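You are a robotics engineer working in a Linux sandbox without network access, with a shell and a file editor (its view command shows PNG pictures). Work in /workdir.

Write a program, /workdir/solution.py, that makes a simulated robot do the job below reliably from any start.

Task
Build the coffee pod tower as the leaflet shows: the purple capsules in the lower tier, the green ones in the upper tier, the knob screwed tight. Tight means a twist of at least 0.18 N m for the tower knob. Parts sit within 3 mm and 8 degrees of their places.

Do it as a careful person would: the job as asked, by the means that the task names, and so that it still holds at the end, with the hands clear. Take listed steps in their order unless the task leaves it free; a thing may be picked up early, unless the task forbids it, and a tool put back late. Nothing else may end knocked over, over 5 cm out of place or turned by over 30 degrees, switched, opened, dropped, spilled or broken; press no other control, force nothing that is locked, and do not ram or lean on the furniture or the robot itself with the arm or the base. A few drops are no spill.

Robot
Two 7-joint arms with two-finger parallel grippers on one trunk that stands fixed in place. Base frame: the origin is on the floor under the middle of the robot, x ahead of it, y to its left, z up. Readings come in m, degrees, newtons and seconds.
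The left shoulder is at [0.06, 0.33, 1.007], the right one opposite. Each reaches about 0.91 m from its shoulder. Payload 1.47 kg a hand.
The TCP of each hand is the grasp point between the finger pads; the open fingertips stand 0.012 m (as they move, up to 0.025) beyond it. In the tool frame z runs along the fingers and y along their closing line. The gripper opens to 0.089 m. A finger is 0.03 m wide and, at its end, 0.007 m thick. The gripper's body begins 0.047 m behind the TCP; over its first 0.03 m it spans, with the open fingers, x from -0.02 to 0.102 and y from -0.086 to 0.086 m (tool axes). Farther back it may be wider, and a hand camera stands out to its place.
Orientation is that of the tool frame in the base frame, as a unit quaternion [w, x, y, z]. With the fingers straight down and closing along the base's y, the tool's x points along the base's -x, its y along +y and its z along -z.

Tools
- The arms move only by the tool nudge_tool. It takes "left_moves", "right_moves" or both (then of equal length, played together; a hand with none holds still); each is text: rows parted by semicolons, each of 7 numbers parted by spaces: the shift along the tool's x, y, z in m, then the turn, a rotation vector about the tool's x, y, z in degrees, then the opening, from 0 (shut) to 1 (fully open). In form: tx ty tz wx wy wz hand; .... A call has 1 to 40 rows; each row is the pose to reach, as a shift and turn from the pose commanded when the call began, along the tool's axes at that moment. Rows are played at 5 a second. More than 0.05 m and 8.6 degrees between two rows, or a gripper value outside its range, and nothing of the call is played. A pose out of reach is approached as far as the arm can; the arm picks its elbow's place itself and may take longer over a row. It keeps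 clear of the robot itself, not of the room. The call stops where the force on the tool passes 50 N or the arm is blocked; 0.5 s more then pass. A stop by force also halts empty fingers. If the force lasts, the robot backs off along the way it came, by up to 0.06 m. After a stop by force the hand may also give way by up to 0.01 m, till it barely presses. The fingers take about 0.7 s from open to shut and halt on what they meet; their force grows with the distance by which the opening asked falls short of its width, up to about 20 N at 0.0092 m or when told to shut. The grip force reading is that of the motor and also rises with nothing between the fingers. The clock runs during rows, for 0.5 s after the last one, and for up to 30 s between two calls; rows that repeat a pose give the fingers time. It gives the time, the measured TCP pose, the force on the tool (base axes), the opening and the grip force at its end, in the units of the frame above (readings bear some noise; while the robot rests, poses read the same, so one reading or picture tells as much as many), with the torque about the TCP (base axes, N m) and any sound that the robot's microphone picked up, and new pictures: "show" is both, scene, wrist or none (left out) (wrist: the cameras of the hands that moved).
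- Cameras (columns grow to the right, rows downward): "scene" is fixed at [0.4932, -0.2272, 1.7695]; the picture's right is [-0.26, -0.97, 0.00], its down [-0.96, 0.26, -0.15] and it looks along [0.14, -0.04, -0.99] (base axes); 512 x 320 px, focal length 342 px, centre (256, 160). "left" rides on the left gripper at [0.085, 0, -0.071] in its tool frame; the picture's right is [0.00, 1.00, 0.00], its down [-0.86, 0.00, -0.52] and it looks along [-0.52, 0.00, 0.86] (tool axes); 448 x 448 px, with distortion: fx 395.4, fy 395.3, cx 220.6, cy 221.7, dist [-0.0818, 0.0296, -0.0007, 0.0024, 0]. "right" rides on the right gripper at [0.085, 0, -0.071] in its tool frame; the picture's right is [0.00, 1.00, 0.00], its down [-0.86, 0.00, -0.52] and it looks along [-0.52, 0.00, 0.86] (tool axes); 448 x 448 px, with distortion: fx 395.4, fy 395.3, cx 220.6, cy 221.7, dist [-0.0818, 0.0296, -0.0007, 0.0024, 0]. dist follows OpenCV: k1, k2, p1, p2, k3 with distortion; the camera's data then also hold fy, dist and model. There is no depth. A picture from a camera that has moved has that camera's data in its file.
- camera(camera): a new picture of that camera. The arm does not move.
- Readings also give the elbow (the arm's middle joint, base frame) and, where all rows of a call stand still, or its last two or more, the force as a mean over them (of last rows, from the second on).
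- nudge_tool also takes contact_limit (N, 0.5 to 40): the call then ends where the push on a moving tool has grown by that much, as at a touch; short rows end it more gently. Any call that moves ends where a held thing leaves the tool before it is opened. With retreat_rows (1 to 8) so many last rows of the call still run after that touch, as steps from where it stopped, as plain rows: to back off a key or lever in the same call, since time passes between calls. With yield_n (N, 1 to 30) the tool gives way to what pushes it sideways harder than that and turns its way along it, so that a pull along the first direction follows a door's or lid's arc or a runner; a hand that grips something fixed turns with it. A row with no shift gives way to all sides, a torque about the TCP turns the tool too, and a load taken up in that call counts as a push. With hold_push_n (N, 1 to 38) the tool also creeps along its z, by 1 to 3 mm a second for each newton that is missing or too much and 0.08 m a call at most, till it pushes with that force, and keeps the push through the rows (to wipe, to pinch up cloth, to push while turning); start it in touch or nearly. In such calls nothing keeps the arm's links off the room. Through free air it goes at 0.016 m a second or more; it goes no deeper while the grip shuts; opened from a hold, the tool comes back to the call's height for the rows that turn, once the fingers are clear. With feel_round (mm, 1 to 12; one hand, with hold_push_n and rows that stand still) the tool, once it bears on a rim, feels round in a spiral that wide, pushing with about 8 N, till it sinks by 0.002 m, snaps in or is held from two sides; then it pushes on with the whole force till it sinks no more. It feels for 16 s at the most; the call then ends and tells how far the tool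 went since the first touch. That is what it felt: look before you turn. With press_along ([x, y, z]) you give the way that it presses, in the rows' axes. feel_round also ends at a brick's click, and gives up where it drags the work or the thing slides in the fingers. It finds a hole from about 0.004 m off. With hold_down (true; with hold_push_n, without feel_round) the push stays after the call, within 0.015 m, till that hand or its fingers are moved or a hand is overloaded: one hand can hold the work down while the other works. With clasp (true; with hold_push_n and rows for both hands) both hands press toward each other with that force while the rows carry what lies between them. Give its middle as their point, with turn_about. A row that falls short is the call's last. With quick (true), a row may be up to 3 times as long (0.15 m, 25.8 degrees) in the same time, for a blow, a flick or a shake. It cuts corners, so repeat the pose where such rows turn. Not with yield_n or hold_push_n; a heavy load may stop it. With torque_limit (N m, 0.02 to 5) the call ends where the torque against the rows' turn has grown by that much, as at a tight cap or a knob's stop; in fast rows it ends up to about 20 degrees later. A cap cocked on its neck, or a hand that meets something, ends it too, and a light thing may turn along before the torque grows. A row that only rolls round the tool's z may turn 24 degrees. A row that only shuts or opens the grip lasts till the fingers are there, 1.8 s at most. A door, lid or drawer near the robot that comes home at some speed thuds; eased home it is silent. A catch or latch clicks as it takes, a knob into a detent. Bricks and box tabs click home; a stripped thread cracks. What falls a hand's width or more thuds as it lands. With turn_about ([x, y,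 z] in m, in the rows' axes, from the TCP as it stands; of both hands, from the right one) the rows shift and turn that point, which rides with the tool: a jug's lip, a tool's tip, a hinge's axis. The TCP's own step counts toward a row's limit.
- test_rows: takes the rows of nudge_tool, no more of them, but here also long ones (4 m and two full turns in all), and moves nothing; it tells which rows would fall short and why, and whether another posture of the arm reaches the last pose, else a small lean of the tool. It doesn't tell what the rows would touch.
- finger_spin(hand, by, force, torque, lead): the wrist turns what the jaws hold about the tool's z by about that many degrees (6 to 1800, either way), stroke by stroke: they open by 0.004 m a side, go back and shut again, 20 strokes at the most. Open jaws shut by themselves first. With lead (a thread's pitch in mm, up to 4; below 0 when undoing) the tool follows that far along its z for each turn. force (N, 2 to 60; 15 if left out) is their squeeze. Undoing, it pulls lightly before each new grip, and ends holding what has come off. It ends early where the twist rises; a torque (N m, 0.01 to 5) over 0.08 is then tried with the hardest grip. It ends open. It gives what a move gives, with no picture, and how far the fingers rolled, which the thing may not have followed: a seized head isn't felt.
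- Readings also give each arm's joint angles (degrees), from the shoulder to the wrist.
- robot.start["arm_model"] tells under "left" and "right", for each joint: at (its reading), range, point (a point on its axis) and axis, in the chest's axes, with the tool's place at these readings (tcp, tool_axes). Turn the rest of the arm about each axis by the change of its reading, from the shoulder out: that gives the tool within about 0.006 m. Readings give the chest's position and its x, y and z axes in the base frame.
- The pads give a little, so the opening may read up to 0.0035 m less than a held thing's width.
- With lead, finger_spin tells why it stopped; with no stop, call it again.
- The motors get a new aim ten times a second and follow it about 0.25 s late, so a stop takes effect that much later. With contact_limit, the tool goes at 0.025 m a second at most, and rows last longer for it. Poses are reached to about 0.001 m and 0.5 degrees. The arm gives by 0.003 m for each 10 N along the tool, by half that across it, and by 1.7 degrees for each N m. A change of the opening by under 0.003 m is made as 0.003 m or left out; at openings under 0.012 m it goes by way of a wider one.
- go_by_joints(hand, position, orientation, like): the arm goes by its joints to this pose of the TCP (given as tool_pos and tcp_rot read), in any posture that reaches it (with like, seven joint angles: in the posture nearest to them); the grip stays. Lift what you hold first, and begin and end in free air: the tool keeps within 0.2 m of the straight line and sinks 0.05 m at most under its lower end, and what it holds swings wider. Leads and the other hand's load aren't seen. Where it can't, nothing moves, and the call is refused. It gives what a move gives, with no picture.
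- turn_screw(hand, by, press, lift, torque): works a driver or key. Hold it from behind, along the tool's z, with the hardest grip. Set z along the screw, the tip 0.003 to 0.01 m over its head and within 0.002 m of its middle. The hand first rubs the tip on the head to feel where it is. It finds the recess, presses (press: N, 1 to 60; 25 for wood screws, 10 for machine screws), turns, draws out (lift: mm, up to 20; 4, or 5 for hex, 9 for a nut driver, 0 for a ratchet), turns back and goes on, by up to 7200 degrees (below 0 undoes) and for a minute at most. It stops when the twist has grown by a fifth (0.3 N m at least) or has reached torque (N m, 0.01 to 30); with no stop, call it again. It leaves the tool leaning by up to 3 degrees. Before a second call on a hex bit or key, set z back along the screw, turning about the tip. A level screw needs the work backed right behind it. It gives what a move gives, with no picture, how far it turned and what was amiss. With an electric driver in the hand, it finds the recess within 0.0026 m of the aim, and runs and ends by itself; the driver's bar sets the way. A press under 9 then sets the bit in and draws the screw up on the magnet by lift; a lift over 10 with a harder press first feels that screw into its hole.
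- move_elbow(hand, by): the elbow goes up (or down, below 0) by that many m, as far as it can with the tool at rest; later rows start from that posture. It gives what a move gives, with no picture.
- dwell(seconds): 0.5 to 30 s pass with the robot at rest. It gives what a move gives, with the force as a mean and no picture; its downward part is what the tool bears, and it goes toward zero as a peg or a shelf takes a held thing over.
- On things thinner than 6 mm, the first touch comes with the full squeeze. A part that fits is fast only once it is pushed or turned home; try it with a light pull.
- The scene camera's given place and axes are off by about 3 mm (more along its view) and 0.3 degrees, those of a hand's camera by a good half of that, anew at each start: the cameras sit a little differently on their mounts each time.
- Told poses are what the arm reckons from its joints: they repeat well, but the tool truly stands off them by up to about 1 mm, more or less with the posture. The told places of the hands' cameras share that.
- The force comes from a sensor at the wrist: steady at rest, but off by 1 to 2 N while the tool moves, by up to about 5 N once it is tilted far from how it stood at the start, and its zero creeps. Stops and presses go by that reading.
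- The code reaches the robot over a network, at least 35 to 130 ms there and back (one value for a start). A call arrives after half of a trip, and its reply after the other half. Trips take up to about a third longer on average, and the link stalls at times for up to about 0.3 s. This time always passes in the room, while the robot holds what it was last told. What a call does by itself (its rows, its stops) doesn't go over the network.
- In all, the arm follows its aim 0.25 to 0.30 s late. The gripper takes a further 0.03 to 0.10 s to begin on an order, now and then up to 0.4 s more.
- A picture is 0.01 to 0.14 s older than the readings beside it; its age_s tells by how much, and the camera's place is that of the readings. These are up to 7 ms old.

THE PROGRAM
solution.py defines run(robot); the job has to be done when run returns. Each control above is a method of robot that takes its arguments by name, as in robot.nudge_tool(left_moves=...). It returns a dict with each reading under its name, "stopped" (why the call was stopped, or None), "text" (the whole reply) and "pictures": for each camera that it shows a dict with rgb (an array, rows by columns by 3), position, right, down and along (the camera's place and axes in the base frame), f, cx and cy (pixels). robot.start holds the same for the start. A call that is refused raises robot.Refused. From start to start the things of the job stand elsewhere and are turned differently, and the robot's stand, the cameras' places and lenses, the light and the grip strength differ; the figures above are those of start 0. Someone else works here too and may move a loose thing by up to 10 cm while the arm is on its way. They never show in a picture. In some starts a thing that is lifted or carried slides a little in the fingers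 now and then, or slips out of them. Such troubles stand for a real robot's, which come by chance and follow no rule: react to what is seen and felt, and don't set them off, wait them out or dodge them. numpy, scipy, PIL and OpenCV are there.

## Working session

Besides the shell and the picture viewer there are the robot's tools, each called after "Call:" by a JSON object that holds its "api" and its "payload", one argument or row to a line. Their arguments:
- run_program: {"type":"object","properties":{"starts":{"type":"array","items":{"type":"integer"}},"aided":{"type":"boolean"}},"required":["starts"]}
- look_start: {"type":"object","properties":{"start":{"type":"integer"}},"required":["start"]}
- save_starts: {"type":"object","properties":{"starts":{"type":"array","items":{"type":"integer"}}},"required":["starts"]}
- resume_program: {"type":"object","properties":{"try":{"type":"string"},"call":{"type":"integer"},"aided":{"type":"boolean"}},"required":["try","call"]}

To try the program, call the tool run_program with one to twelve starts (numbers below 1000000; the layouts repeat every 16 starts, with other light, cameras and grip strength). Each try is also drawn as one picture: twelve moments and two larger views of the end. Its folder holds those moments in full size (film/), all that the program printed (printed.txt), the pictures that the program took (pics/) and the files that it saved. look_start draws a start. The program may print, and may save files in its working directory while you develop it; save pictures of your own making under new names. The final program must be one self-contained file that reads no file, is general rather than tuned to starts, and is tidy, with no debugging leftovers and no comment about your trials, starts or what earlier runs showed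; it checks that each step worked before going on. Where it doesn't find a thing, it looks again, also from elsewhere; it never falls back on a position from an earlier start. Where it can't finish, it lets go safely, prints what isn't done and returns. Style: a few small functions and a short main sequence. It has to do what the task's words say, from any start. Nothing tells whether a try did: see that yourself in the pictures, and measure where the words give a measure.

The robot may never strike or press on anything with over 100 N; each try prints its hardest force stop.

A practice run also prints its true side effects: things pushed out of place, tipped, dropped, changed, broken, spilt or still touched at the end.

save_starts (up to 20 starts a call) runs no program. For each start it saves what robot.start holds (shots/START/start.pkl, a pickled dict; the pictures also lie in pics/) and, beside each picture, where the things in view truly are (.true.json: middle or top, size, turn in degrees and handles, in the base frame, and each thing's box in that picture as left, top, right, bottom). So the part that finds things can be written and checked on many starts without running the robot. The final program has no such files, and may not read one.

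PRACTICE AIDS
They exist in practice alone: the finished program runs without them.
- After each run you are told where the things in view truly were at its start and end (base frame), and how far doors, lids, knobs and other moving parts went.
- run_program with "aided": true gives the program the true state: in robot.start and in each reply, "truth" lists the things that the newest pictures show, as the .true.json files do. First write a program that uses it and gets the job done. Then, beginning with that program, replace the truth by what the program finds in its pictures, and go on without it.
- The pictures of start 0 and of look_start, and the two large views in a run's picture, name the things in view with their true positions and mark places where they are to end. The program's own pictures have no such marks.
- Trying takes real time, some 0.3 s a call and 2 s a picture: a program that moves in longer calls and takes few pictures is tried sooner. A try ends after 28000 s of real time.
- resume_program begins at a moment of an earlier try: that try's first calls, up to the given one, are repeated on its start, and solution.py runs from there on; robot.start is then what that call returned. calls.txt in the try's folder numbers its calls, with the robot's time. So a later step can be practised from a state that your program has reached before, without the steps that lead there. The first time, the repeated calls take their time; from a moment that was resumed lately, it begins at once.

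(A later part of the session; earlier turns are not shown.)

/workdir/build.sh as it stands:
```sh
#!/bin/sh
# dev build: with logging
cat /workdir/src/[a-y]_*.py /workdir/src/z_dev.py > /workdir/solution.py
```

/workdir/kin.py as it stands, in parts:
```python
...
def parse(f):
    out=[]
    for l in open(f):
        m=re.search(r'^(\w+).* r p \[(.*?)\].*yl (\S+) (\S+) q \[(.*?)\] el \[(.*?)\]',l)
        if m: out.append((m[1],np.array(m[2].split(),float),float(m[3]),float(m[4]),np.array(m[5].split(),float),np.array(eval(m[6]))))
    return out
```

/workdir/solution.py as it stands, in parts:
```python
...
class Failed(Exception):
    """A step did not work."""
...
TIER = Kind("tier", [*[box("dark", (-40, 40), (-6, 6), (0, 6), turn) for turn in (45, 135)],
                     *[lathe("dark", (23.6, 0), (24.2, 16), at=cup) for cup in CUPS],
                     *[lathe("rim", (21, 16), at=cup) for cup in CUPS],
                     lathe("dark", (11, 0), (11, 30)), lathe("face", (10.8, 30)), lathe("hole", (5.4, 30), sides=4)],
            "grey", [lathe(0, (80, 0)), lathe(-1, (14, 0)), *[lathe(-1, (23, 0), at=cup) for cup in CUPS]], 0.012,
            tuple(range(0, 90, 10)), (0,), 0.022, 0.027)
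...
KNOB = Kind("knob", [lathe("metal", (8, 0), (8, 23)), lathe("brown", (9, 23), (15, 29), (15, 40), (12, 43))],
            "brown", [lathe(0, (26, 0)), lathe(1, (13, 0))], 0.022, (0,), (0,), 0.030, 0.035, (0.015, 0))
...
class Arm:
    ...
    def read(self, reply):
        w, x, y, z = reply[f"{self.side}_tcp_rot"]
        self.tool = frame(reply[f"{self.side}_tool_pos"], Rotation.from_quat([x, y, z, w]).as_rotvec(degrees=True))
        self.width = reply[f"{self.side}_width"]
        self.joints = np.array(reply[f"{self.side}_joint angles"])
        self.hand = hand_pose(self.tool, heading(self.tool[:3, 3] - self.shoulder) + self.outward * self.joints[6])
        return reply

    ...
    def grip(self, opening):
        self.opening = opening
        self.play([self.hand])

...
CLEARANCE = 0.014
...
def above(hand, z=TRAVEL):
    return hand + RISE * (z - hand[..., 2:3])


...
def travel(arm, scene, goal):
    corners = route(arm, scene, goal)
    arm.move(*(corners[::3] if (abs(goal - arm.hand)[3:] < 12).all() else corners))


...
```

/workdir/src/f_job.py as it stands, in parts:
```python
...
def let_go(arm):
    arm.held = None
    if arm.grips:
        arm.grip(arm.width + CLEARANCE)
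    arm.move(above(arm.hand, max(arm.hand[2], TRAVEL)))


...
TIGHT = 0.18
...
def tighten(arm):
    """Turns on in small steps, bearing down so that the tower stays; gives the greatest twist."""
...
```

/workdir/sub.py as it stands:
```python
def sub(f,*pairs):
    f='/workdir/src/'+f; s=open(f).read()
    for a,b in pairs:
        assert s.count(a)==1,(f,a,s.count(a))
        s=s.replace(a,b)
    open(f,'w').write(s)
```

```bash
cd /workdir; cat src/f_job.py; cat src/z_dev.py
```

```text
# ---------------------------------------------------------------- looking

VIEWPOINTS = np.array([(0.42, -0.25, 1.1, -70, 40), (0.58, -0.25, 1.1, -40, 45), (0.62, -0.15, 1.1, 0, 40),
                       (0.58, 0.02, 1.1, 20, 35), (0.42, 0.02, 1.1, 30, 31), (0.42, -0.18, 1.1, 0, 31)])
ELSEWHERE = np.array([(0, 0, 0, 0, 0), (0.03, 0.04, -0.03, 15, -8), (-0.02, 0.02, 0.03, -10, 4)])
MOUNT_SPREAD = (0.002, 0.002, 0.002, 0.2, 0.2, 0.2)


def look_from(arm, scene, hands):
    arm.opening = FULL_OPENING
    travel(arm, scene, above(hands[0], max(hands[0, 2], TRAVEL)))
    views = []
    for hand in hands:
        arm.move(hand)
        views.append(View(arm))
    return views


def look_round(arm, scene, base, z):
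    ahead = heading(base.pose[:3, 3] - arm.shoulder)
    return look_from(arm, scene, np.array([(*base.pose[:2, 3], z, ahead + turn, 0) for turn in (-100, -35, 30, 95)]))


def find_base(arm, scene, views):
    """Measures the base and its post from all round, and with them the camera's place on the hand."""
    places = [place for _, place in candidates(views, BASE)[:3]] + [base.pose for base in scene.tower.values()]
    if not places:
        raise Failed("the base is not to be seen")
    arm.mount, sliding = np.eye(4), (0.01, 0.01, 0, 0, 0, 0)
    base = max((settle(views, BASE, place) for place in places), key=lambda thing: thing.support)
    base, = fit(views, [base], base.pose, sliding, mount_spread=MOUNT_SPREAD)
    close = look_round(arm, scene, base, 0.89)
    base, = fit(views + close, [base], base.pose, sliding, mount_spread=MOUNT_SPREAD)
    base, = search(close, [base], base.pose, changes(yaw=range(0, 90, 15)), (0.001, 0.001, 0, 0, 0, 10), reaches=(3, 3, 2, 2))
    base, = fit(views + close, [base], base.pose, (0.01, 0.01, 0, 0, 0, 5), (3, 3, 2, 2), MOUNT_SPREAD)
    log("  base", base.pose[:3, 3], heading(base.pose[:3, 0]), base.support, "mount", arm.mount[:3, 3] * 1000, [round(fit([view], [base], base.pose, (0,) * 6, (3,))[0].support, 2) for view in close])
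    if min(fit([view], [base], base.pose, (0,) * 6, (3,))[0].support for view in close) < 0.3:
        raise Failed("the base is not where it was seen")
    scene.tower = {0: base}


def see_tower(views, tower):
    """The tower's parts where the views show them, should it have slid or turned."""
    starts = [*changes(yaw=(0, 8, -8)), *changes((-0.006, 0.006), (-0.006, 0.006), yaw=(0, 8, -8)), *YAWS]
    parts = search(views, tower.values(), tower[0].pose, starts, (0.003, 0.003, 0, 0, 0, 2), 0.45)
    log("  tower shift", (parts[0].pose - tower[0].pose)[:2, 3] * 1000, "%.1f" % wrap(heading(parts[0].pose[:3, 0]) - heading(tower[0].pose[:3, 0])), "%.2f" % parts[0].support)
    if parts[0].support < 0.3:
        raise Failed("the tower is no longer where it was")
    return dict(zip(tower, parts))


def review(arm, scene):
    """Looks which of the places that lie open hold their parts; a part that is stuck over its place counts as loose."""
    views = look_round(arm, scene, scene.tower[0], TRAVEL + 0.02)
    scene.tower, scene.loose = see_tower(views, scene.tower), []
    for number, (kind, carrier, _) in PLAN.items():
        covered = number in scene.tower and (kind is TIER or number < UPPER_TIER and UPPER_TIER in scene.tower)
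        if carrier in scene.tower and not covered:
            seat = scene.tower.pop(number).pose if number in scene.tower else scene.seats(number)[0]
            starts = changes(z=(0, -0.008, 0.008, 0.016) if kind not in (TIER, SPACER) else np.arange(0, 0.85 - seat[2, 3], 0.01))
            part, = search(views, [Thing(kind, seat)], seat, starts, (0.003, 0.003, 0.003, 0, 0, 3), 0.6)
            log("  review", number, (part.pose - seat)[:3, 3] * 1000, "%.2f" % part.support)
            if part.support > 0.45 and distance(part.pose, seat) < 0.004 and part.pose[2, 3] < seat[2, 3] + 0.004:
                scene.tower[number] = Thing(kind, part.pose if kind in (TIER, KNOB) else seat)
            elif part.support > 0.45:
                scene.loose.append(part)


def look_around(arm, scene, attempt):
    views = look_from(arm, scene, VIEWPOINTS + ELSEWHERE[attempt % len(ELSEWHERE)])
    scene.wall = find_wall(views)
    if len(scene.tower) < 2:
        find_base(arm, scene, views)
    if attempt:
        review(arm, scene)
    scene.take_stock(views)
    log("  stock", scene.wall, [(t.kind.name[:3], *np.round(t.middle[:2, 3] * 1000).astype(int).tolist(), round(float(t.pose[2, 2])), round(float(t.support), 2)) for t in scene.fixtures + scene.loose])


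def see_again(arm, part):
    """Looks closely at a part before it is taken; tells whether it rests the way it was thought to."""
    views, kind, before = [View(arm)], part.kind, part.pose
    starts = changes((0, -0.007, 0.007), (0, -0.007, 0.007), yaw=(0, -20, 20) if part.lies else kind.guesses)
    seen, = search(views, [part], part.middle, starts)
    if seen.support < 0.6:
        place = frame((*moved(before, UP * 0.7 * kind.height)[0, :2], TABLE))
        seen = max(seen, settle(views, kind, place), key=lambda thing: thing.support)
    log("  pick look", part.kind.name, seen.pose[:3, 3], "shift", (seen.pose - part.pose)[:2, 3] * 1000, "%.2f" % seen.support)
    if seen.support < 0.45:
        raise Failed(f"the {kind.name} is no longer where it was")
    part.pose = seen.pose
    return abs(seen.pose[2, 2] - before[2, 2]) < 0.5


def see_in_hand(arm):
    """Looks how the held part sits in the fingers."""
    view, kind, hold = View(arm), arm.held.kind, arm.held.pose
    pivot = arm.tool @ frame(hold[:3, 3] + hold[:3, 2] * kind.hold, (0, np.degrees(np.arctan2(hold[0, 2], hold[2, 2])), 0))
    starts = changes(x=(0, -0.007, 0.007), z=(0, -0.007, 0.007), pitch=(0, -15, 15))
    seen, = search([view], [Thing(kind, arm.tool @ hold)], pivot, starts, (0.004, 0.0007, 0.004, 0, 5, 4), 0.55)
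    change = np.linalg.inv(pivot) @ seen.pose @ np.linalg.inv(view.tool @ hold) @ pivot
    log("  in hand", change[:3, 3] * 1000, rotation_vector(change[:3, :3]), "%.2f" % seen.support)
    if seen.support < 0.35:
        raise Failed(f"the {kind.name} sits askew in the fingers")
    arm.held.pose, view.hidden = np.linalg.inv(arm.tool) @ seen.pose, seen.solids
    return view


def check_seated(arm, scene, number, seat):
    """Looks whether the part sits in its place, and counts it to the tower."""
    view = View(arm)
    tower = see_tower([view], {**scene.tower, number: Thing(PLAN[number][0], seat)})
    part = tower[number]
    seen, = fit([view], [part], part.pose, (0.003, 0.003, 0, 0, 0, 4))
    log("  seated", (seen.pose - part.pose)[:2, 3] * 1000, "%.1f" % wrap(heading(seen.pose[:3, 0]) - heading(part.pose[:3, 0])), "%.2f" % seen.support)
    if seen.support < 0.35 or distance(seen.pose, part.pose) > 0.0035:
        raise Failed(f"the {part.kind.name} does not sit in its place")
    part.pose[:3, :3], scene.tower = seen.pose[:3, :3], tower


# ---------------------------------------------------------------- handling

def lower(arm, z, limit=3):
    """Goes straight down to a height, or to a touch, and tells how far it stays above that height."""
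    if arm.hand[2] > z + 0.0001:
        arm.play(steps(arm.hand, [above(arm.hand, z)], 0.004)[:40], contact_limit=limit)
    return arm.hand[2] - z


def squeeze(arm, part, width):
    arm.grip(width - (0.006 if part.kind.solids is CAPSULE and part.pose[2, 2] > -0.7 else 0.012))
    if not arm.grips or arm.width > width + 0.004:
        raise Failed(f"the fingers missed the {part.kind.name}")


def check_grip(arm):
    if not arm.grips:
        raise Failed(f"the {arm.held.kind.name} has left the fingers")


def pick(arm, scene, part, way, goals):
    """Takes the part so that it can go to one of the goals; tells whether that plan stood up to a close look."""
    width = span(part, way)
    for looked in (False, True):
        grasp = choose_grasp(arm, scene, part, way, goals)
        if grasp is None:
            return False
        arm.opening = width + CLEARANCE
        if (abs(grasp - arm.hand) > (0.008, 0.008, 1, 6, 6)).any():
            travel(arm, scene, above(grasp))
        arm.move(grasp + RISE * (0.04 if looked else 0.08))
        if not looked and not see_again(arm, part):
            return False
    log("  grasp", grasp)
    if lower(arm, grasp[2]) > 0.003 and lower(arm, grasp[2]) > 0.003:
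        raise Failed(f"the hand met something on its way to the {part.kind.name}")
    squeeze(arm, part, width)
    scene.loose.remove(part)
    arm.held, arm.grasp = Thing(part.kind, np.linalg.inv(tool_frame(grasp)) @ part.pose), grasp
    return True


def hand_at(arm, goal):
    """The hand pose that has the held part at the goal."""
    return hands_for(arm, goal @ np.linalg.inv(arm.held.pose))


def bring(arm, scene, goals):
    """Carries the held part over the best of the goals, and gives that one's index."""
    index = choose_goal(arm, scene, goals)
    travel(arm, scene, above(hand_at(arm, goals[index])))
    check_grip(arm)
    return index


def approach(arm, scene, goal):
    """Brings the held part to just over what lies under the goal; gives the hand's height at the goal."""
    hand = hand_at(arm, goal)
    beneath = look_up(grown(scene.heights(), arm.held.kind.radius), goal[:3, 3])
    log("  place", hand)
    arm.move(above(hand), hand + RISE * (max(beneath - goal[2, 3], 0) + 0.012))
    return hand[2]


def let_go(arm):
    arm.held = None
    if arm.grips:
        arm.grip(arm.width + CLEARANCE)
    arm.move(above(arm.hand, max(arm.hand[2], TRAVEL)))


def put_down(arm, scene, part, goals):
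    part.pose = goals[bring(arm, scene, goals)]
    if part.stands:
        see_in_hand(arm)
    lower(arm, approach(arm, scene, part.pose) - 0.002, 1.5)
    check_grip(arm)
    let_go(arm)
    scene.loose.append(part)


def insert(arm, z, tolerance):
    """Lowers the held part into its seat, feeling for the way in where it catches."""
    yaw = arm.hand[3]
    for turn in (0, 0, 5, -5, 10, -10):
        gap = lower(arm, z - 0.001) - 0.001
        check_grip(arm)
        log("  gap", gap)
        if gap < tolerance:
            return
        if turn:
            arm.move(np.array([*arm.hand[:3] + 0.003 * UP, yaw + turn, arm.hand[4]]))
        arm.roll([0] * 5, hold_push_n=4, feel_round=2, press_along=(-arm.tool[2, :3]).tolist())
    raise Failed(f"the {arm.held.kind.name} does not go into its place")


def park(arm, scene):
    """Puts back what the hand holds and takes it out of the way."""
    if arm.held and arm.grips:
        travel(arm, scene, above(arm.grasp))
        arm.move(arm.grasp + 0.05 * RISE)
        lower(arm, arm.grasp[2], 1.5)
    let_go(arm)
    travel(arm, scene, np.array([0.40, 0.42 if arm.side == "left" else -0.26, 1.08, 0, 0]))


# ---------------------------------------------------------------- getting parts ready

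def way_to_use(part):
    return TIPPING if not part.stands else PLUMB if part.kind is KNOB else FROM_ABOVE


def ways_to_shift(part):
    return (ACROSS, ENDWISE) if part.lies else (FROM_ABOVE,)


def shift_aside(arms, scene, part):
    """Moves a part that is hard to take to an easy place, with the other arm if need be."""
    for users, way in product((arms[:1], arms), ways_to_shift(part)):
        arm, goals = users[-1], easy_goals(users, scene, part, part.pose, way_to_use(part))
        if choose_grasp(arm, scene, part, way, goals) is not None:
            for idle in users[:-1]:
                park(idle, scene)
            if pick(arm, scene, part, way, goals):
                put_down(arm, scene, part, goals)
            for helper in users[1:]:
                park(helper, scene)
            return
    raise Failed(f"neither hand can take the {part.kind.name}")


def make_room(arms, scene):
    """Moves away the parts that the finished tower would hem in."""
    future = scene.finished()
    future.loose = []
    for part in [part for part in scene.loose if part.kind is not TIER]:
        if distance(part.pose, scene.tower[0].pose) < 0.18 and all(
                rate(arms[0], future, grasps(arms[0], part, way), span(part, way)).max() < 0.25 for way in ways_to_shift(part)):
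            shift_aside(arms, scene, part)


def fetch(arms, scene, part, seats):
    """Takes the part upright; first turns it from its head to its side and from there to its foot, if need be."""
    for _ in range(7):
        arm, way, goals = arms[0], way_to_use(part), seats
        if not part.stands:
            tipped = Thing(part.kind, frame(TABLE * UP) @ (np.eye(4) if part.lies else part.kind.on_side))
            goals = easy_goals([arm], scene, part, tipped.pose, way_to_use(tipped))
        if choose_grasp(arm, scene, part, way, goals) is None:
            shift_aside(arms, scene, part)
        elif pick(arm, scene, part, way, goals):
            if part.stands:
                return
            put_down(arm, scene, part, goals)
    raise Failed(f"the {part.kind.name} cannot be taken upright")


def add_part(arms, scene, number):
    arm, kind = arms[0], PLAN[number][0]
    log("STEP", kind.name)
    if number == UPPER_TIER:
        make_room(arms, scene)
    parts = [part for part in scene.loose if part.kind is kind]
    if not parts:
        raise Failed(f"no {kind.name} is to be seen")
    part = min(parts, key=lambda part: (not part.stands, distance(part.pose, scene.tower[0].pose)))
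    fetch(arms, scene, part, scene.seats(number))
    index = bring(arm, scene, scene.seats(number))
    scene.tower = see_tower([see_in_hand(arm)], scene.tower)
    seat = scene.seats(number)[index]
    if kind is KNOB:
        start_thread(arm, scene, seat)
    else:
        insert(arm, approach(arm, scene, seat), 0.004)
    let_go(arm)
    check_seated(arm, scene, number, seat)


# ---------------------------------------------------------------- the knob

TIGHT = 0.18
STROKE = np.arange(24, 241, 24)


def start_thread(arm, scene, seat):
    """Sets the held knob on the stud and turns it till a light pull no longer lifts it."""
    seat = seat @ frame(turn=(heading(seat[:3, 3] - arm.shoulder) + 60 - hand_at(arm, seat)[3]) * UP)
    travel(arm, scene, above(hand_at(arm, seat)))
    for _ in range(3):
        z = approach(arm, scene, seat)
        free = arm.push
        insert(arm, z, 0.002)
        arm.play(hand_at(arm, arm.tool @ arm.held.pose @ changes(z=-0.0005, yaw=range(0, -140, -7))))
        log("  turned", arm.hand, arm.push - free)
        arm.play([arm.hand + 0.002 * RISE] * 3)
        check_grip(arm)
        log("  pulled", arm.hand, arm.push - free)
        if arm.push < free - 1.2:
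            arm.play([arm.hand - 0.001 * RISE])
            return
    raise Failed("the knob does not catch the thread")


def tighten(arm):
    """Turns on in small steps, bearing down so that the tower stays; gives the greatest twist."""
    slack, z, twists = arm.twist, arm.hand[2], [0]
    arm.grip(0)
    while len(twists) < 16 and max(twists) < 1.35 * TIGHT and arm.hand[2] > z - 0.003:
        arm.roll([2, 4, 4, 4], hold_push_n=3)
        twists.append(arm.twist - slack)
    log("  twists", np.round(twists, 2).tolist())
    return max(twists)


def screw_tight(arm, scene):
    """Runs the knob down stroke by stroke, and tightens it where it meets its seat."""
    log("STEP screw")
    knob, axis = scene.tower[LAST], scene.tower[UPPER_TIER].pose[:3, 3]
    start = np.array([*axis + 0.086 * UP, heading(axis - arm.shoulder) + 110, 0])
    arm.opening = free = KNOB.width + CLEARANCE
    travel(arm, scene, above(start))
    for _ in range(20):
        if arm.hand[2] > start[2] + 0.01 and lower(arm, start[2]) > 0.003:
            raise Failed("the hand met something on its way to the knob")
        arm.move(start)
        squeeze(arm, knob, KNOB.width)
        seated = arm.roll([0, *STROKE], 0.0008, torque_limit=0.08)
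        arm.grip(free)
        if not seated:
            arm.roll(-STROKE)
            continue
        arm.move(start - (0, 0, 0, 60, 0))
        twist = tighten(arm)
        arm.grip(free)
        if twist >= TIGHT:
            let_go(arm)
            knob.pose[2, 3] = axis[2] + TIER.height
            return
    raise Failed("the knob does not get tight")


# ---------------------------------------------------------------- the job

ATTEMPTS = 8


def build(arms, scene, attempt):
    """Goes on with the tower from how things stand now."""
    if attempt:
        park(arms[0], scene)
    park(arms[1], scene)
    look_around(arms[0], scene, attempt)
    for number in scene.missing:
        add_part(arms, scene, number)
    screw_tight(arms[0], scene)
    review(arms[0], scene)
    if scene.missing:
        raise Failed("not all parts have stayed in their places")


def run(robot):
    arms, scene = (Arm(robot, "right"), Arm(robot, "left")), Scene()
    for attempt in range(ATTEMPTS):
        try:
            build(arms, scene, attempt)
            print("The tower is built and its knob is tight.")
            break
        except (Failed, robot.Refused) as failure:
            log("FAILED", failure)
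            print(f"Held up: {failure}.")
    else:
        print("Not done:", ", ".join([*(f"placing a {PLAN[number][0].name}" for number in scene.missing), "tightening the knob"]))
    for arm in arms:
        try:
            park(arm, scene)
        except (Failed, robot.Refused):
            arm.grip(arm.width + CLEARANCE)

# ---- dev harness
import pickle as _pk, time as _time, traceback as _tb
np.set_printoptions(precision=4, suppress=True, linewidth=250)
_LOG = []
def log(*a):
    _LOG.append(' '.join(str(x) for x in a))
def _strip(r):
    r = dict(r); r['pictures'] = {k: {a: b for a, b in p.items() if a != 'rgb'} for k, p in (r.get('pictures') or {}).items()}
    return r
class _Proxy:
    def __init__(s, r): s._r = r; s.start = r.start; s.Refused = r.Refused; s.calls = [('start', {}, _strip(r.start))]
    def __getattr__(s, name):
        def f(**k):
            r = getattr(s._r, name)(**k); s.calls.append((name, k, _strip(r)))
            side = k.get('hand') or k.get('camera') or ('left' if 'left_moves' in k else 'right')
            if name == 'camera': log('#%d' % (len(s.calls) - 1), 'camera', side); return r
            opt = {a: (len(b.split(';')) if 'moves' in a else np.round(b, 3).tolist() if not isinstance(b, (str, bool)) else b) for a, b in k.items()}
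            note = [l for l in r['text'].split('\n') if not l.startswith(('left_', 'right_', 't:', 'chest', 'right joints', 'left joints'))]
            log('#%d' % (len(s.calls) - 1), name[:5], *opt.values(), 't', r['t'], r[side + '_tool_pos'], np.round(r[side + '_joint angles']).astype(int).tolist(), 'ey', r[side + '_elbow'][1], 'F', r[side + '_wrist_force'][2], 'w', r[side + '_width'], note or '')
            return r
        return f
_run = run
def run(robot):
    p = _Proxy(robot); t0 = _time.time()
    try: _run(p)
    except Exception:
        log(_tb.format_exc()); raise
    finally:
        log('real time', _time.time() - t0)
        _pk.dump(p.calls, open('calls.pkl', 'wb')); open('log.txt', 'w').write('\n'.join(_LOG) + '\n')
```

```bash
cd /workdir; cat sub.py lg.py; python3 - <<'E'
from sub import sub
sub('f_job.py',
("""        twist = tighten(arm)
        arm.grip(free)
        if twist >= TIGHT:
            let_go(arm)
            knob.pose[2, 3] = axis[2] + TIER.height
            return
    raise Failed("the knob does not get tight")""",
"""        twists.append(tighten(arm))
        arm.grip(free)
        if twists[-1] >= TIGHT:
            let_go(arm)
            knob.pose[2, 3] = axis[2] + TIER.height
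            return
        if len(twists) > 2:
            break
    raise Failed("the knob does not get tight")"""),
("""    arm.opening = free = KNOB.width + CLEARANCE
    travel(arm, scene, above(start))
""","""    arm.opening = free = KNOB.width + CLEARANCE
    travel(arm, scene, above(start))
    twists = []
"""))
E
./build.sh; python3 -c "import ast;ast.parse(open('solution.py').read())"
```

```text
def sub(f,*pairs):
    f='/workdir/src/'+f; s=open(f).read()
    for a,b in pairs:
        assert s.count(a)==1,(f,a,s.count(a))
        s=s.replace(a,b)
    open(f,'w').write(s)
import sys,re,glob
# compact digest of a log: one line per step
for run in sys.argv[1:]:
  for d in sorted(glob.glob(f'/workdir/runs/{run}')):
    out=[];n=0
    for l in open(d+'/log.txt'):
        l=l.rstrip()
        if l.startswith('#'):
            n=l.split()[0]
            m=re.search(r"\['(.*)'\]$",l)
            if m and 'rolled' in l: out[-1]+=' S'+re.sub(r'[^0-9. ]','',m.group(1)).split()[0]+('T' if 'twist' in l else '')
            elif m and 'felt' in l or 'feel' in l: out[-1]+=' FEEL'
            continue
        l=re.sub(r'(-?\d+\.\d)\d+',r'\1',l) if not any(k in l for k in('gap','look','grasp','place','base')) and False else l
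        w=l.split()
        f=[float(x) for x in re.findall(r'-?\d+\.?\d*(?:e-?\d+)?',l)]
        if l.startswith('STEP'): out.append(f'{n} {w[1][:3]}')
        elif 'pick look' in l: out[-1]+=' L(%.0f,%.0f %.2f)'%(f[3],f[4],f[5])
        elif w[0]=='grasp': out[-1]+=' g%d/%d'%(f[3],round(f[4]))
        elif w[0]=='place': out[-1]+=' p%d/%d'%(f[3],round(f[4]))
        elif 'in hand' in l: out[-1]+=' H(%.1f,%.1f,%.1f r%.0f,%.0f %.2f)'%(f[0],f[1],f[2],f[4],f[5],f[6])
        elif 'tower shift' in l: out[-1]+=' T(%.1f,%.1f,%.0f %.2f)'%tuple(f[:4])
        elif 'seated' in l: out[-1]+=' V(%.1f,%.1f,%.0f %.2f)'%tuple(f[:4])
        elif w[0]=='gap': out[-1]+=' d%.1f'%(f[0]*1000)
        elif w[0]=='FAILED': out[-1]+=f' {n} !'+l[7:70]
        else: out.append(l[:150])
    print('==',d.split('/')[-1]); print('\n'.join(out))
```

Call:
{"api": "run_program", "payload": {
  "starts": [0,6,1,3,4,8],
  "aided": true
}}

```text
start 0: the program ran to its end; ended at 622 s after 350 calls; force stops 0; side effects: none; picture: runs/018_start0/film.png
truly, at the start (base frame, m): pod tower base middle [0.72, -0.282, 0.799], turned -94.0 degrees; pod tier middle [0.796, -0.11, 0.755], turned 0.0 degrees; purple coffee capsule middle [0.491, -0.078, 0.762], turned 42.0 degrees; purple coffee capsule middle [0.623, -0.043, 0.762], turned -92.0 degrees; purple coffee capsule middle [0.535, -0.287, 0.762], turned -79.0 degrees; purple coffee capsule middle [0.512, -0.507, 0.762], turned 110.0 degrees; pod tier middle [0.79, -0.462, 0.755], turned -99.0 degrees; green coffee capsule middle [0.482, -0.431, 0.762], turned -173.0 degrees; green coffee capsule middle [0.46, -0.185, 0.762], turned -18.0 degrees; green coffee capsule middle [0.641, -0.459, 0.762], turned 140.0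 degrees; green coffee capsule middle [0.593, -0.129, 0.762], turned 164.0 degrees; spacer sleeve middle [0.607, -0.211, 0.756], turned -52.0 degrees; tower knob middle [0.6, -0.358, 0.755], turned 150.0 degrees; label middle [0.66, 0.065, 0.815], turned -90.0 degrees; label feeder middle [0.696, 0.065, 0.777], turned -90.0 degrees; mailer right inner wall middle [0.603, 0.182, 0.741], turned to 0.0 degrees (shut 90.0, open 0.0)
truly, at the end (base frame, m): pod tower base middle [0.717, -0.282, 0.798], turned -134.0 degrees; pod tier middle [0.717, -0.283, 0.769], turned -45.0 degrees; purple coffee capsule middle [0.666, -0.283, 0.779], turned -1.0 degrees; purple coffee capsule middle [0.717, -0.23, 0.779], turned 141.0 degrees; purple coffee capsule middle [0.716, -0.335, 0.779], turned 102.0 degrees; pod tier middle [0.717, -0.282, 0.831], turned -135.0 degrees; green coffee capsule middle [0.769, -0.281, 0.841], turned 145.0 degrees; green coffee capsule middle [0.718, -0.334, 0.841], turned -6.0 degrees; green coffee capsule middle [0.718, -0.23, 0.841], turned 99.0 degrees; green coffee capsule middle [0.666, -0.282, 0.841], turned 118.0 degrees; spacer sleeve middle [0.717, -0.282, 0.8], turned -135.0 degrees; tower knob middle [0.717, -0.282, 0.867], turned 169.0 degrees; mailer front wall middle [0.502, 0.395, 0.741], turned to 0.0 degrees (shut 90.0, open 0.0); mailer left front ear middle [0.503, 0.525, 0.741], turned to -0.0 degrees (shut 90.0, open 0.0); mailer right front ear middle [0.503, 0.265, 0.741], turned to -0.0 degrees (shut 90.0, open 0.0); mailer middle [0.603, 0.395, 0.741], turned -90.0 degrees
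truly, parts that move: mailer right inner wall turns from 90 (shut) to 0 (open) degrees: 0 at the start, 0 to 0 on the way, 0 at the end; mailer front wall turns from 90 (shut) to 0 (open) degrees: 0 at the start, 0 to 0 on the way, 0 at the end; mailer right front ear turns from 90 (shut) to 0 (open) degrees: -0 at the start, -0 to -0 on the way, -0 at the end; mailer left front ear turns from 90 (shut) to 0 (open) degrees: -0 at the start, -0 to -0 on the way, -0 at the end
The tower is built and its knob is tight.

start 6: the program ran to its end; ended at 651 s after 353 calls; force stops 0; side effects: none; picture: runs/018_start6/film.png
truly, at the start (base frame, m): pod tower base middle [0.721, -0.188, 0.799], turned -92.0 degrees; pod tier middle [0.792, -0.03, 0.755], turned -94.0 degrees; purple coffee capsule middle [0.561, -0.067, 0.762], turned 180.0 degrees; purple coffee capsule middle [0.493, -0.255, 0.762], turned -164.0 degrees; purple coffee capsule middle [0.569, 0.071, 0.762], turned 6.0 degrees; purple coffee capsule middle [0.506, -0.342, 0.762], turned -116.0 degrees; pod tier middle [0.777, -0.341, 0.755], turned -73.0 degrees; green coffee capsule middle [0.595, -0.412, 0.762], turned 76.0 degrees; green coffee capsule middle [0.826, -0.145, 0.762], turned 169.0 degrees; green coffee capsule middle [0.59, -0.282, 0.762], turned -65.0 degrees; green coffee capsule middle [0.634, -0.054, 0.762], turned 89.0 degrees; spacer sleeve middle [0.792, 0.117, 0.756], turned -44.0 degrees; tower knob middle [0.481, -0.097, 0.755], turned 63.0 degrees; label middle [0.66, 0.165, 0.815], turned -90.0 degrees; label feeder middle [0.696, 0.165, 0.777], turned -90.0 degrees
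truly, at the end (base frame, m): pod tower base middle [0.721, -0.186, 0.798], turned -117.0 degrees; pod tier middle [0.721, -0.186, 0.831], turned -119.0 degrees; purple coffee capsule middle [0.705, -0.136, 0.779], turned 125.0 degrees; purple coffee capsule middle [0.671, -0.203, 0.779], turned 171.0 degrees; purple coffee capsule middle [0.771, -0.17, 0.779], turned -35.0 degrees; purple coffee capsule middle [0.737, -0.235, 0.779], turned -101.0 degrees; pod tier middle [0.721, -0.186, 0.769], turned -27.0 degrees; green coffee capsule middle [0.737, -0.235, 0.841], turned 97.0 degrees; green coffee capsule middle [0.771, -0.17, 0.841], turned 174.0 degrees; green coffee capsule middle [0.672, -0.2, 0.841], turned -58.0 degrees; green coffee capsule middle [0.708, -0.136, 0.841], turned 61.0 degrees; spacer sleeve middle [0.721, -0.186, 0.8], turned -28.0 degrees; tower knob middle [0.721, -0.186, 0.867], turned -153.0 degrees; mailer right front ear middle [0.503, 0.365, 0.741], turned to -0.0 degrees (shut 90.0, open 0.0); mailer front wall middle [0.502, 0.495, 0.741], turned to 0.0 degrees (shut 90.0, open 0.0); mailer right outer wall middle [0.603, 0.357, 0.741], turned to 0.0 degrees (shut 90.0, open 0.0)
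truly, parts that move: mailer right front ear turns from 90 (shut) to 0 (open) degrees: -0 at the start, -0 to -0 on the way, -0 at the end; mailer right outer wall turns from 90 (shut) to 0 (open) degrees: 0 at the start, 0 to 0 on the way, 0 at the end; mailer right wall top turns from 90 (shut) to 0 (open) degrees: 0 at the start, 0 to 0 on the way, 0 at the end; mailer front wall turns from 90 (shut) to 0 (open) degrees: 0 at the start, 0 to 0 on the way, 0 at the end; mailer right inner wall turns from 90 (shut) to 0 (open) degrees: 0 at the start, 0 to 0 on the way, 0 at the end
The tower is built and its knob is tight.

start 1: the program ran to its end; ended at 588 s after 335 calls; force stops 0; side effects: none; picture: runs/018_start1/film.png
truly, at the start (base frame, m): pod tower base middle [0.65, -0.24, 0.799], turned 175.0 degrees; pod tier middle [0.674, -0.06, 0.755], turned -58.0 degrees; purple coffee capsule middle [0.468, -0.229, 0.762], turned 16.0 degrees; purple coffee capsule middle [0.526, -0.34, 0.762], turned -60.0 degrees; purple coffee capsule middle [0.444, -0.025, 0.762], turned -89.0 degrees; purple coffee capsule middle [0.399, -0.468, 0.762], turned 34.0 degrees; pod tier middle [0.692, -0.457, 0.755], turned 88.0 degrees; green coffee capsule middle [0.363, -0.376, 0.762], turned 44.0 degrees; green coffee capsule middle [0.426, 0.072, 0.762], turned 8.0 degrees; green coffee capsule middle [0.5, -0.435, 0.762], turned 22.0 degrees; green coffee capsule middle [0.376, -0.283, 0.762], turned 89.0 degrees; spacer sleeve middle [0.408, -0.202, 0.756], turned 77.0 degrees; tower knob middle [0.444, -0.336, 0.755], turned 152.0 degrees; label middle [0.56, 0.115, 0.815], turned -90.0 degrees; label feeder middle [0.596, 0.115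, 0.777], turned -90.0 degrees; mailer right inner wall middle [0.503, 0.232, 0.741], turned to 0.0 degrees (shut 90.0, open 0.0)
truly, at the end (base frame, m): pod tower base middle [0.647, -0.239, 0.798], turned 104.0 degrees; pod tier middle [0.647, -0.239, 0.769], turned -167.0 degrees; purple coffee capsule middle [0.676, -0.195, 0.779], turned -86.0 degrees; purple coffee capsule middle [0.603, -0.21, 0.779], turned -137.0 degrees; pod tier middle [0.647, -0.239, 0.831], turned 12.0 degrees; green coffee capsule middle [0.604, -0.21, 0.841], turned 40.0 degrees; green coffee capsule middle [0.617, -0.282, 0.841], turned -67.0 degrees; green coffee capsule middle [0.69, -0.268, 0.841], turned 139.0 degrees; green coffee capsule middle [0.677, -0.195, 0.841], turned 104.0 degrees; spacer sleeve middle [0.647, -0.239, 0.8], turned 14.0 degrees; tower knob middle [0.647, -0.239, 0.867], turned 152.0 degrees; mailer right inner wall middle [0.503, 0.232, 0.741], turned to 0.0 degrees (shut 90.0, open 0.0); label middle [0.56, 0.115, 0.815], turned -90.0 degrees
truly, parts that move: mailer right inner wall turns from 90 (shut) to 0 (open) degrees: 0 at the start, 0 to 0 on the way, 0 at the end; mailer right outer wall turns from 90 (shut) to 0 (open) degrees: 0 at the start, 0 to 0 on the way, 0 at the end; mailer right wall top turns from 90 (shut) to 0 (open) degrees: 0 at the start, 0 to 0 on the way, 0 at the end; mailer right front ear turns from 90 (shut) to 0 (open) degrees: -0 at the start, -0 to -0 on the way, -0 at the end; mailer left front ear turns from 90 (shut) to 0 (open) degrees: -0 at the start, -0 to -0 on the way, -0 at the end; mailer front wall turns from 90 (shut) to 0 (open) degrees: 0 at the start, 0 to 0 on the way, 0 at the end; mailer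 back wall turns from 90 (shut) to 0 (open) degrees: -0 at the start, -0 to -0 on the way, -0 at the end
The tower is built and its knob is tight.

start 3: the program ran to its end; ended at 588 s after 328 calls; force stops 0; side effects: none; picture: runs/018_start3/film.png
truly, at the start (base frame, m): pod tower base middle [0.705, -0.193, 0.799], turned -87.0 degrees; pod tier middle [0.712, -0.027, 0.755], turned -95.0 degrees; purple coffee capsule middle [0.514, 0.076, 0.762], turned -22.0 degrees; purple coffee capsule middle [0.439, -0.123, 0.762], turned -26.0 degrees; purple coffee capsule middle [0.566, -0.094, 0.762], turned 64.0 degrees; purple coffee capsule middle [0.399, -0.316, 0.762], turned -40.0 degrees; pod tier middle [0.689, -0.373, 0.755], turned -91.0 degrees; green coffee capsule middle [0.432, -0.43, 0.762], turned 40.0 degrees; green coffee capsule middle [0.416, 0.055, 0.762], turned -56.0 degrees; green coffee capsule middle [0.544, -0.182, 0.762], turned -154.0 degrees; green coffee capsule middle [0.44, -0.032, 0.762], turned -64.0 degrees; spacer sleeve middle [0.537, -0.422, 0.756], turned 73.0 degrees; tower knob middle [0.486, -0.345, 0.755], turned 37.0 degrees; label middle [0.611, 0.165, 0.815], turned -90.0 degrees; label feeder middle [0.646, 0.165, 0.777], turned -90.0 degrees; mailer right inner wall middle [0.553, 0.282, 0.741], turned to 0.0 degrees (shut 90.0, open 0.0)
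truly, at the end (base frame, m): pod tower base middle [0.702, -0.193, 0.798], turned -155.0 degrees; pod tier middle [0.702, -0.193, 0.769], turned -154.0 degrees; purple coffee capsule middle [0.654, -0.176, 0.779], turned -32.0 degrees; purple coffee capsule middle [0.72, -0.144, 0.779], turned -101.0 degrees; purple coffee capsule middle [0.751, -0.211, 0.779], turned -12.0 degrees; purple coffee capsule middle [0.685, -0.242, 0.779], turned -32.0 degrees; pod tier middle [0.703, -0.194, 0.831], turned -156.0 degrees; green coffee capsule middle [0.655, -0.176, 0.841], turned -36.0 degrees; green coffee capsule middle [0.685, -0.242, 0.841], turned -83.0 degrees; green coffee capsule middle [0.751, -0.211, 0.841], turned 130.0 degrees; green coffee capsule middle [0.722, -0.145, 0.841], turned -128.0 degrees; tower knob middle [0.702, -0.193, 0.867], turned -33.0 degrees; mailer right front ear middle [0.453, 0.365, 0.741], turned to -0.0 degrees (shut 90.0, open 0.0); mailer front wall middle [0.452, 0.495, 0.741], turned to 0.0 degrees (shut 90.0, open 0.0); mailer right outer wall middle [0.553, 0.357, 0.741], turned to 0.0 degrees (shut 90.0, open 0.0); mailer middle [0.553, 0.495, 0.741], turned -90.0 degrees
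truly, parts that move: mailer right inner wall turns from 90 (shut) to 0 (open) degrees: 0 at the start, 0 to 0 on the way, 0 at the end; mailer right front ear turns from 90 (shut) to 0 (open) degrees: -0 at the start, -0 to -0 on the way, -0 at the end; mailer front wall turns from 90 (shut) to 0 (open) degrees: 0 at the start, 0 to 0 on the way, 0 at the end; mailer right outer wall turns from 90 (shut) to 0 (open) degrees: 0 at the start, 0 to 0 on the way, 0 at the end
The tower is built and its knob is tight.

start 4: the program ran to its end; ended at 681 s after 393 calls; force stops 0; side effects: none; picture: runs/018_start4/film.png
truly, at the start (base frame, m): pod tower base middle [0.693, -0.181, 0.799], turned 11.0 degrees; pod tier middle [0.609, 0.006, 0.755], turned 6.0 degrees; purple coffee capsule middle [0.481, 0.105, 0.762], turned -90.0 degrees; purple coffee capsule middle [0.481, -0.297, 0.762], turned 75.0 degrees; purple coffee capsule middle [0.454, -0.191, 0.762], turned 56.0 degrees; purple coffee capsule middle [0.514, -0.41, 0.762], turned 14.0 degrees; pod tier middle [0.662, -0.364, 0.755], turned -114.0 degrees; green coffee capsule middle [0.345, -0.239, 0.762], turned -102.0 degrees; green coffee capsule middle [0.372, 0.062, 0.762], turned 120.0 degrees; green coffee capsule middle [0.358, -0.128, 0.762], turned -122.0 degrees; green coffee capsule middle [0.37, -0.385, 0.762], turned 70.0 degrees; spacer sleeve middle [0.453, -0.388, 0.756], turned -90.0 degrees; tower knob middle [0.423, -0.043, 0.755], turned -39.0 degrees; label middle [0.561, 0.165, 0.815], turned -90.0 degrees; label feeder middle [0.596, 0.165, 0.777], turned -90.0 degrees; mailer right inner wall middle [0.503, 0.282, 0.741], turned to 0.0 degrees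 (shut 90.0, open 0.0)
truly, at the end (base frame, m): pod tower base middle [0.694, -0.181, 0.798], turned -80.0 degrees; pod tier middle [0.694, -0.181, 0.831], turned -82.0 degrees; mailer right inner wall middle [0.503, 0.282, 0.741], turned to 0.0 degrees (shut 90.0, open 0.0); label middle [0.561, 0.165, 0.815], turned -90.0 degrees; label feeder middle [0.596, 0.165, 0.777], turned -90.0 degrees
truly, parts that move: mailer right inner wall turns from 90 (shut) to 0 (open) degrees: 0 at the start, 0 to 0 on the way, 0 at the end; mailer right front ear turns from 90 (shut) to 0 (open) degrees: -0 at the start, -0 to -0 on the way, -0 at the end; mailer right outer wall turns from 90 (shut) to 0 (open) degrees: 0 at the start, 0 to 0 on the way, 0 at the end; mailer right wall top turns from 90 (shut) to 0 (open) degrees: 0 at the start, 0 to 0 on the way, 0 at the end; mailer back wall turns from 90 (shut) to 0 (open) degrees: -0 at the start, -0 to -0 on the way, -0 at the end
Held up: the fingers missed the purple capsule.
The tower is built and its knob is tight.

start 8: the program ran to its end; ended at 657 s after 380 calls; force stops 0; side effects: none; picture: runs/018_start8/film.png
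truly, at the start (base frame, m): pod tower base middle [0.615, -0.2, 0.799], turned 110.0 degrees; pod tier middle [0.612, -0.02, 0.755], turned -2.0 degrees; purple coffee capsule middle [0.419, 0.109, 0.762], turned 139.0 degrees; purple coffee capsule middle [0.323, -0.263, 0.762], turned -8.0 degrees; purple coffee capsule middle [0.445, -0.046, 0.762], turned 103.0 degrees; purple coffee capsule middle [0.476, -0.316, 0.762], turned -92.0 degrees; pod tier middle [0.646, -0.365, 0.755], turned 81.0 degrees; green coffee capsule middle [0.504, -0.421, 0.762], turned -138.0 degrees; green coffee capsule middle [0.319, -0.096, 0.762], turned -41.0 degrees; green coffee capsule middle [0.4, -0.363, 0.762], turned -100.0 degrees; green coffee capsule middle [0.321, -0.361, 0.762], turned 144.0 degrees; spacer sleeve middle [0.476, -0.147, 0.756], turned 91.0 degrees; tower knob middle [0.405, -0.182, 0.755], turned 90.0 degrees; label middle [0.511, 0.165, 0.815], turned -90.0 degrees; label feeder middle [0.546, 0.165, 0.777], turned -90.0 degrees
truly, at the end (base frame, m): pod tower base middle [0.614, -0.2, 0.798], turned 31.0 degrees; pod tier middle [0.614, -0.2, 0.831], turned -58.0 degrees; purple coffee capsule middle [0.664, -0.211, 0.779], turned 90.0 degrees; purple coffee capsule middle [0.603, -0.251, 0.779], turned -47.0 degrees; purple coffee capsule middle [0.564, -0.188, 0.779], turned 55.0 degrees; purple coffee capsule middle [0.625, -0.149, 0.779], turned -179.0 degrees; pod tier middle [0.614, -0.2, 0.769], turned 33.0 degrees; green coffee capsule middle [0.663, -0.212, 0.841], turned 143.0 degrees; green coffee capsule middle [0.627, -0.15, 0.841], turned -113.0 degrees; green coffee capsule middle [0.601, -0.25, 0.841], turned 160.0 degrees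; green coffee capsule middle [0.563, -0.188, 0.841], turned 121.0 degrees; spacer sleeve middle [0.613, -0.2, 0.8], turned 33.0 degrees; tower knob middle [0.614, -0.2, 0.867], turned 158.0 degrees; label middle [0.511, 0.165, 0.815], turned -90.0 degrees; label feeder middle [0.546, 0.165, 0.777], turned -90.0 degrees
truly, parts that move: mailer right inner wall turns from 90 (shut) to 0 (open) degrees: 0 at the start, 0 to 0 on the way, 0 at the end; mailer right outer wall turns from 90 (shut) to 0 (open) degrees: 0 at the start, 0 to 0 on the way, 0 at the end; mailer right wall top turns from 90 (shut) to 0 (open) degrees: 0 at the start, 0 to 0 on the way, 0 at the end; mailer right front ear turns from 90 (shut) to 0 (open) degrees: -0 at the start, -0 to -0 on the way, -0 at the end; mailer front wall turns from 90 (shut) to 0 (open) degrees: 0 at the start, 0 to 0 on the way, 0 at the end
Held up: the fingers missed the purple capsule.
The tower is built and its knob is tight.
```

```bash
cd /workdir; for s in 0 6 1 3 4 8; do echo == $s; grep -E "twists|turned|pulled|FAILED|review|real time" runs/018_start$s/log.txt | cut -c1-200 | awk '/review/{r=r" ["$2" "$(NF)"]"; next} {if(r!=""){print r; r=""}; print} END{print r}'; done
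```

```text
== 0
  turned [  0.7181  -0.2829   0.9032 -68.9697   0.0592] 2.9
  pulled [  0.7176  -0.2831   0.9031 -69.0645   0.1299] -1.4
  twists [0.0, 0.06, 0.07, 0.09, 0.08, 0.12, 0.12, 0.15, 0.12, 0.17, 0.2, 0.17, 0.12, 0.13, 0.17, 0.19]
 [8 0.82] [9 0.78] [10 0.79] [11 0.79] [12 0.74]
real time 772.3112607002258

== 6
  turned [  0.7202  -0.1858   0.9032 -60.9255   0.215 ] 1.0
  pulled [  0.7207  -0.186    0.9033 -60.7687   0.1159] -3.9999999999999996
  twists [0.0, 0.06, 0.08, 0.11, 0.12, 0.17, 0.22, 0.31]
 [8 0.85] [9 0.86] [10 0.87] [11 0.87] [12 0.79]
real time 804.3881502151489

== 1
  turned [  0.6461  -0.2404   0.9034 -64.4238   0.1581] 0.2
  pulled [  0.6461  -0.2405   0.9034 -64.1687   0.    ] -4.3999999999999995
  twists [0.0, 0.05, 0.08, 0.08, 0.11, 0.11, 0.1, 0.2, 0.25]
 [8 0.88] [9 0.85] [10 0.86] [11 0.88] [12 0.77]
real time 742.223062992096

== 3
  turned [  0.7047  -0.1936   0.9035 -60.9252   0.0988] -0.19999999999999998
  pulled [  0.7039  -0.1933   0.9037 -60.9247   0.2382] -2.3
  twists [0.0, 0.06, 0.06, 0.09, 0.09, 0.11, 0.17, 0.18, 0.16, 0.22, 0.23, 0.25]
 [8 0.89] [9 0.86] [10 0.87] [11 0.88] [12 0.79]
real time 723.4852674007416

== 4
FAILED the fingers missed the purple capsule
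 [2 0.25] [3 0.26] [4 0.27] [5 0.26] [6 0.41]
  turned [  0.6935  -0.1832   0.9031 -59.7456  -0.0423] -0.29999999999999993
  pulled [  0.6938  -0.1819   0.9033 -59.5893   0.0569] -4.3999999999999995
  twists [0.0, 0.0, 0.02, 0.04, 0.05, 0.07, 0.07, 0.04, 0.01, -0.03, 0.06, 0.1, 0.12, 0.16, 0.19, 0.17]
 [8 0.88] [9 0.85] [10 0.86] [11 0.86] [12 0.78]
real time 786.9231204986572

== 8
FAILED the fingers missed the purple capsule
 [2 0.73] [3 0.74] [4 0.26] [5 0.21] [6 0.39]
  turned [  0.6157  -0.1993   0.9068 -59.8447   0.1414] 2.1
  pulled [  0.6156  -0.1988   0.9078 -59.7457  -0.0148] 0.0
  turned [  0.6144  -0.1993   0.9034 -59.7456   0.0994] 0.9
  pulled [  0.615   -0.1989   0.9039 -59.7457   0.0571] -3.9000000000000004
  twists [0.0, 0.06, 0.09, 0.11, 0.13, 0.18, 0.22, 0.22, 0.28]
 [8 0.83] [9 0.79] [10 0.80] [11 0.82] [12 0.72]
real time 774.8664011955261
```

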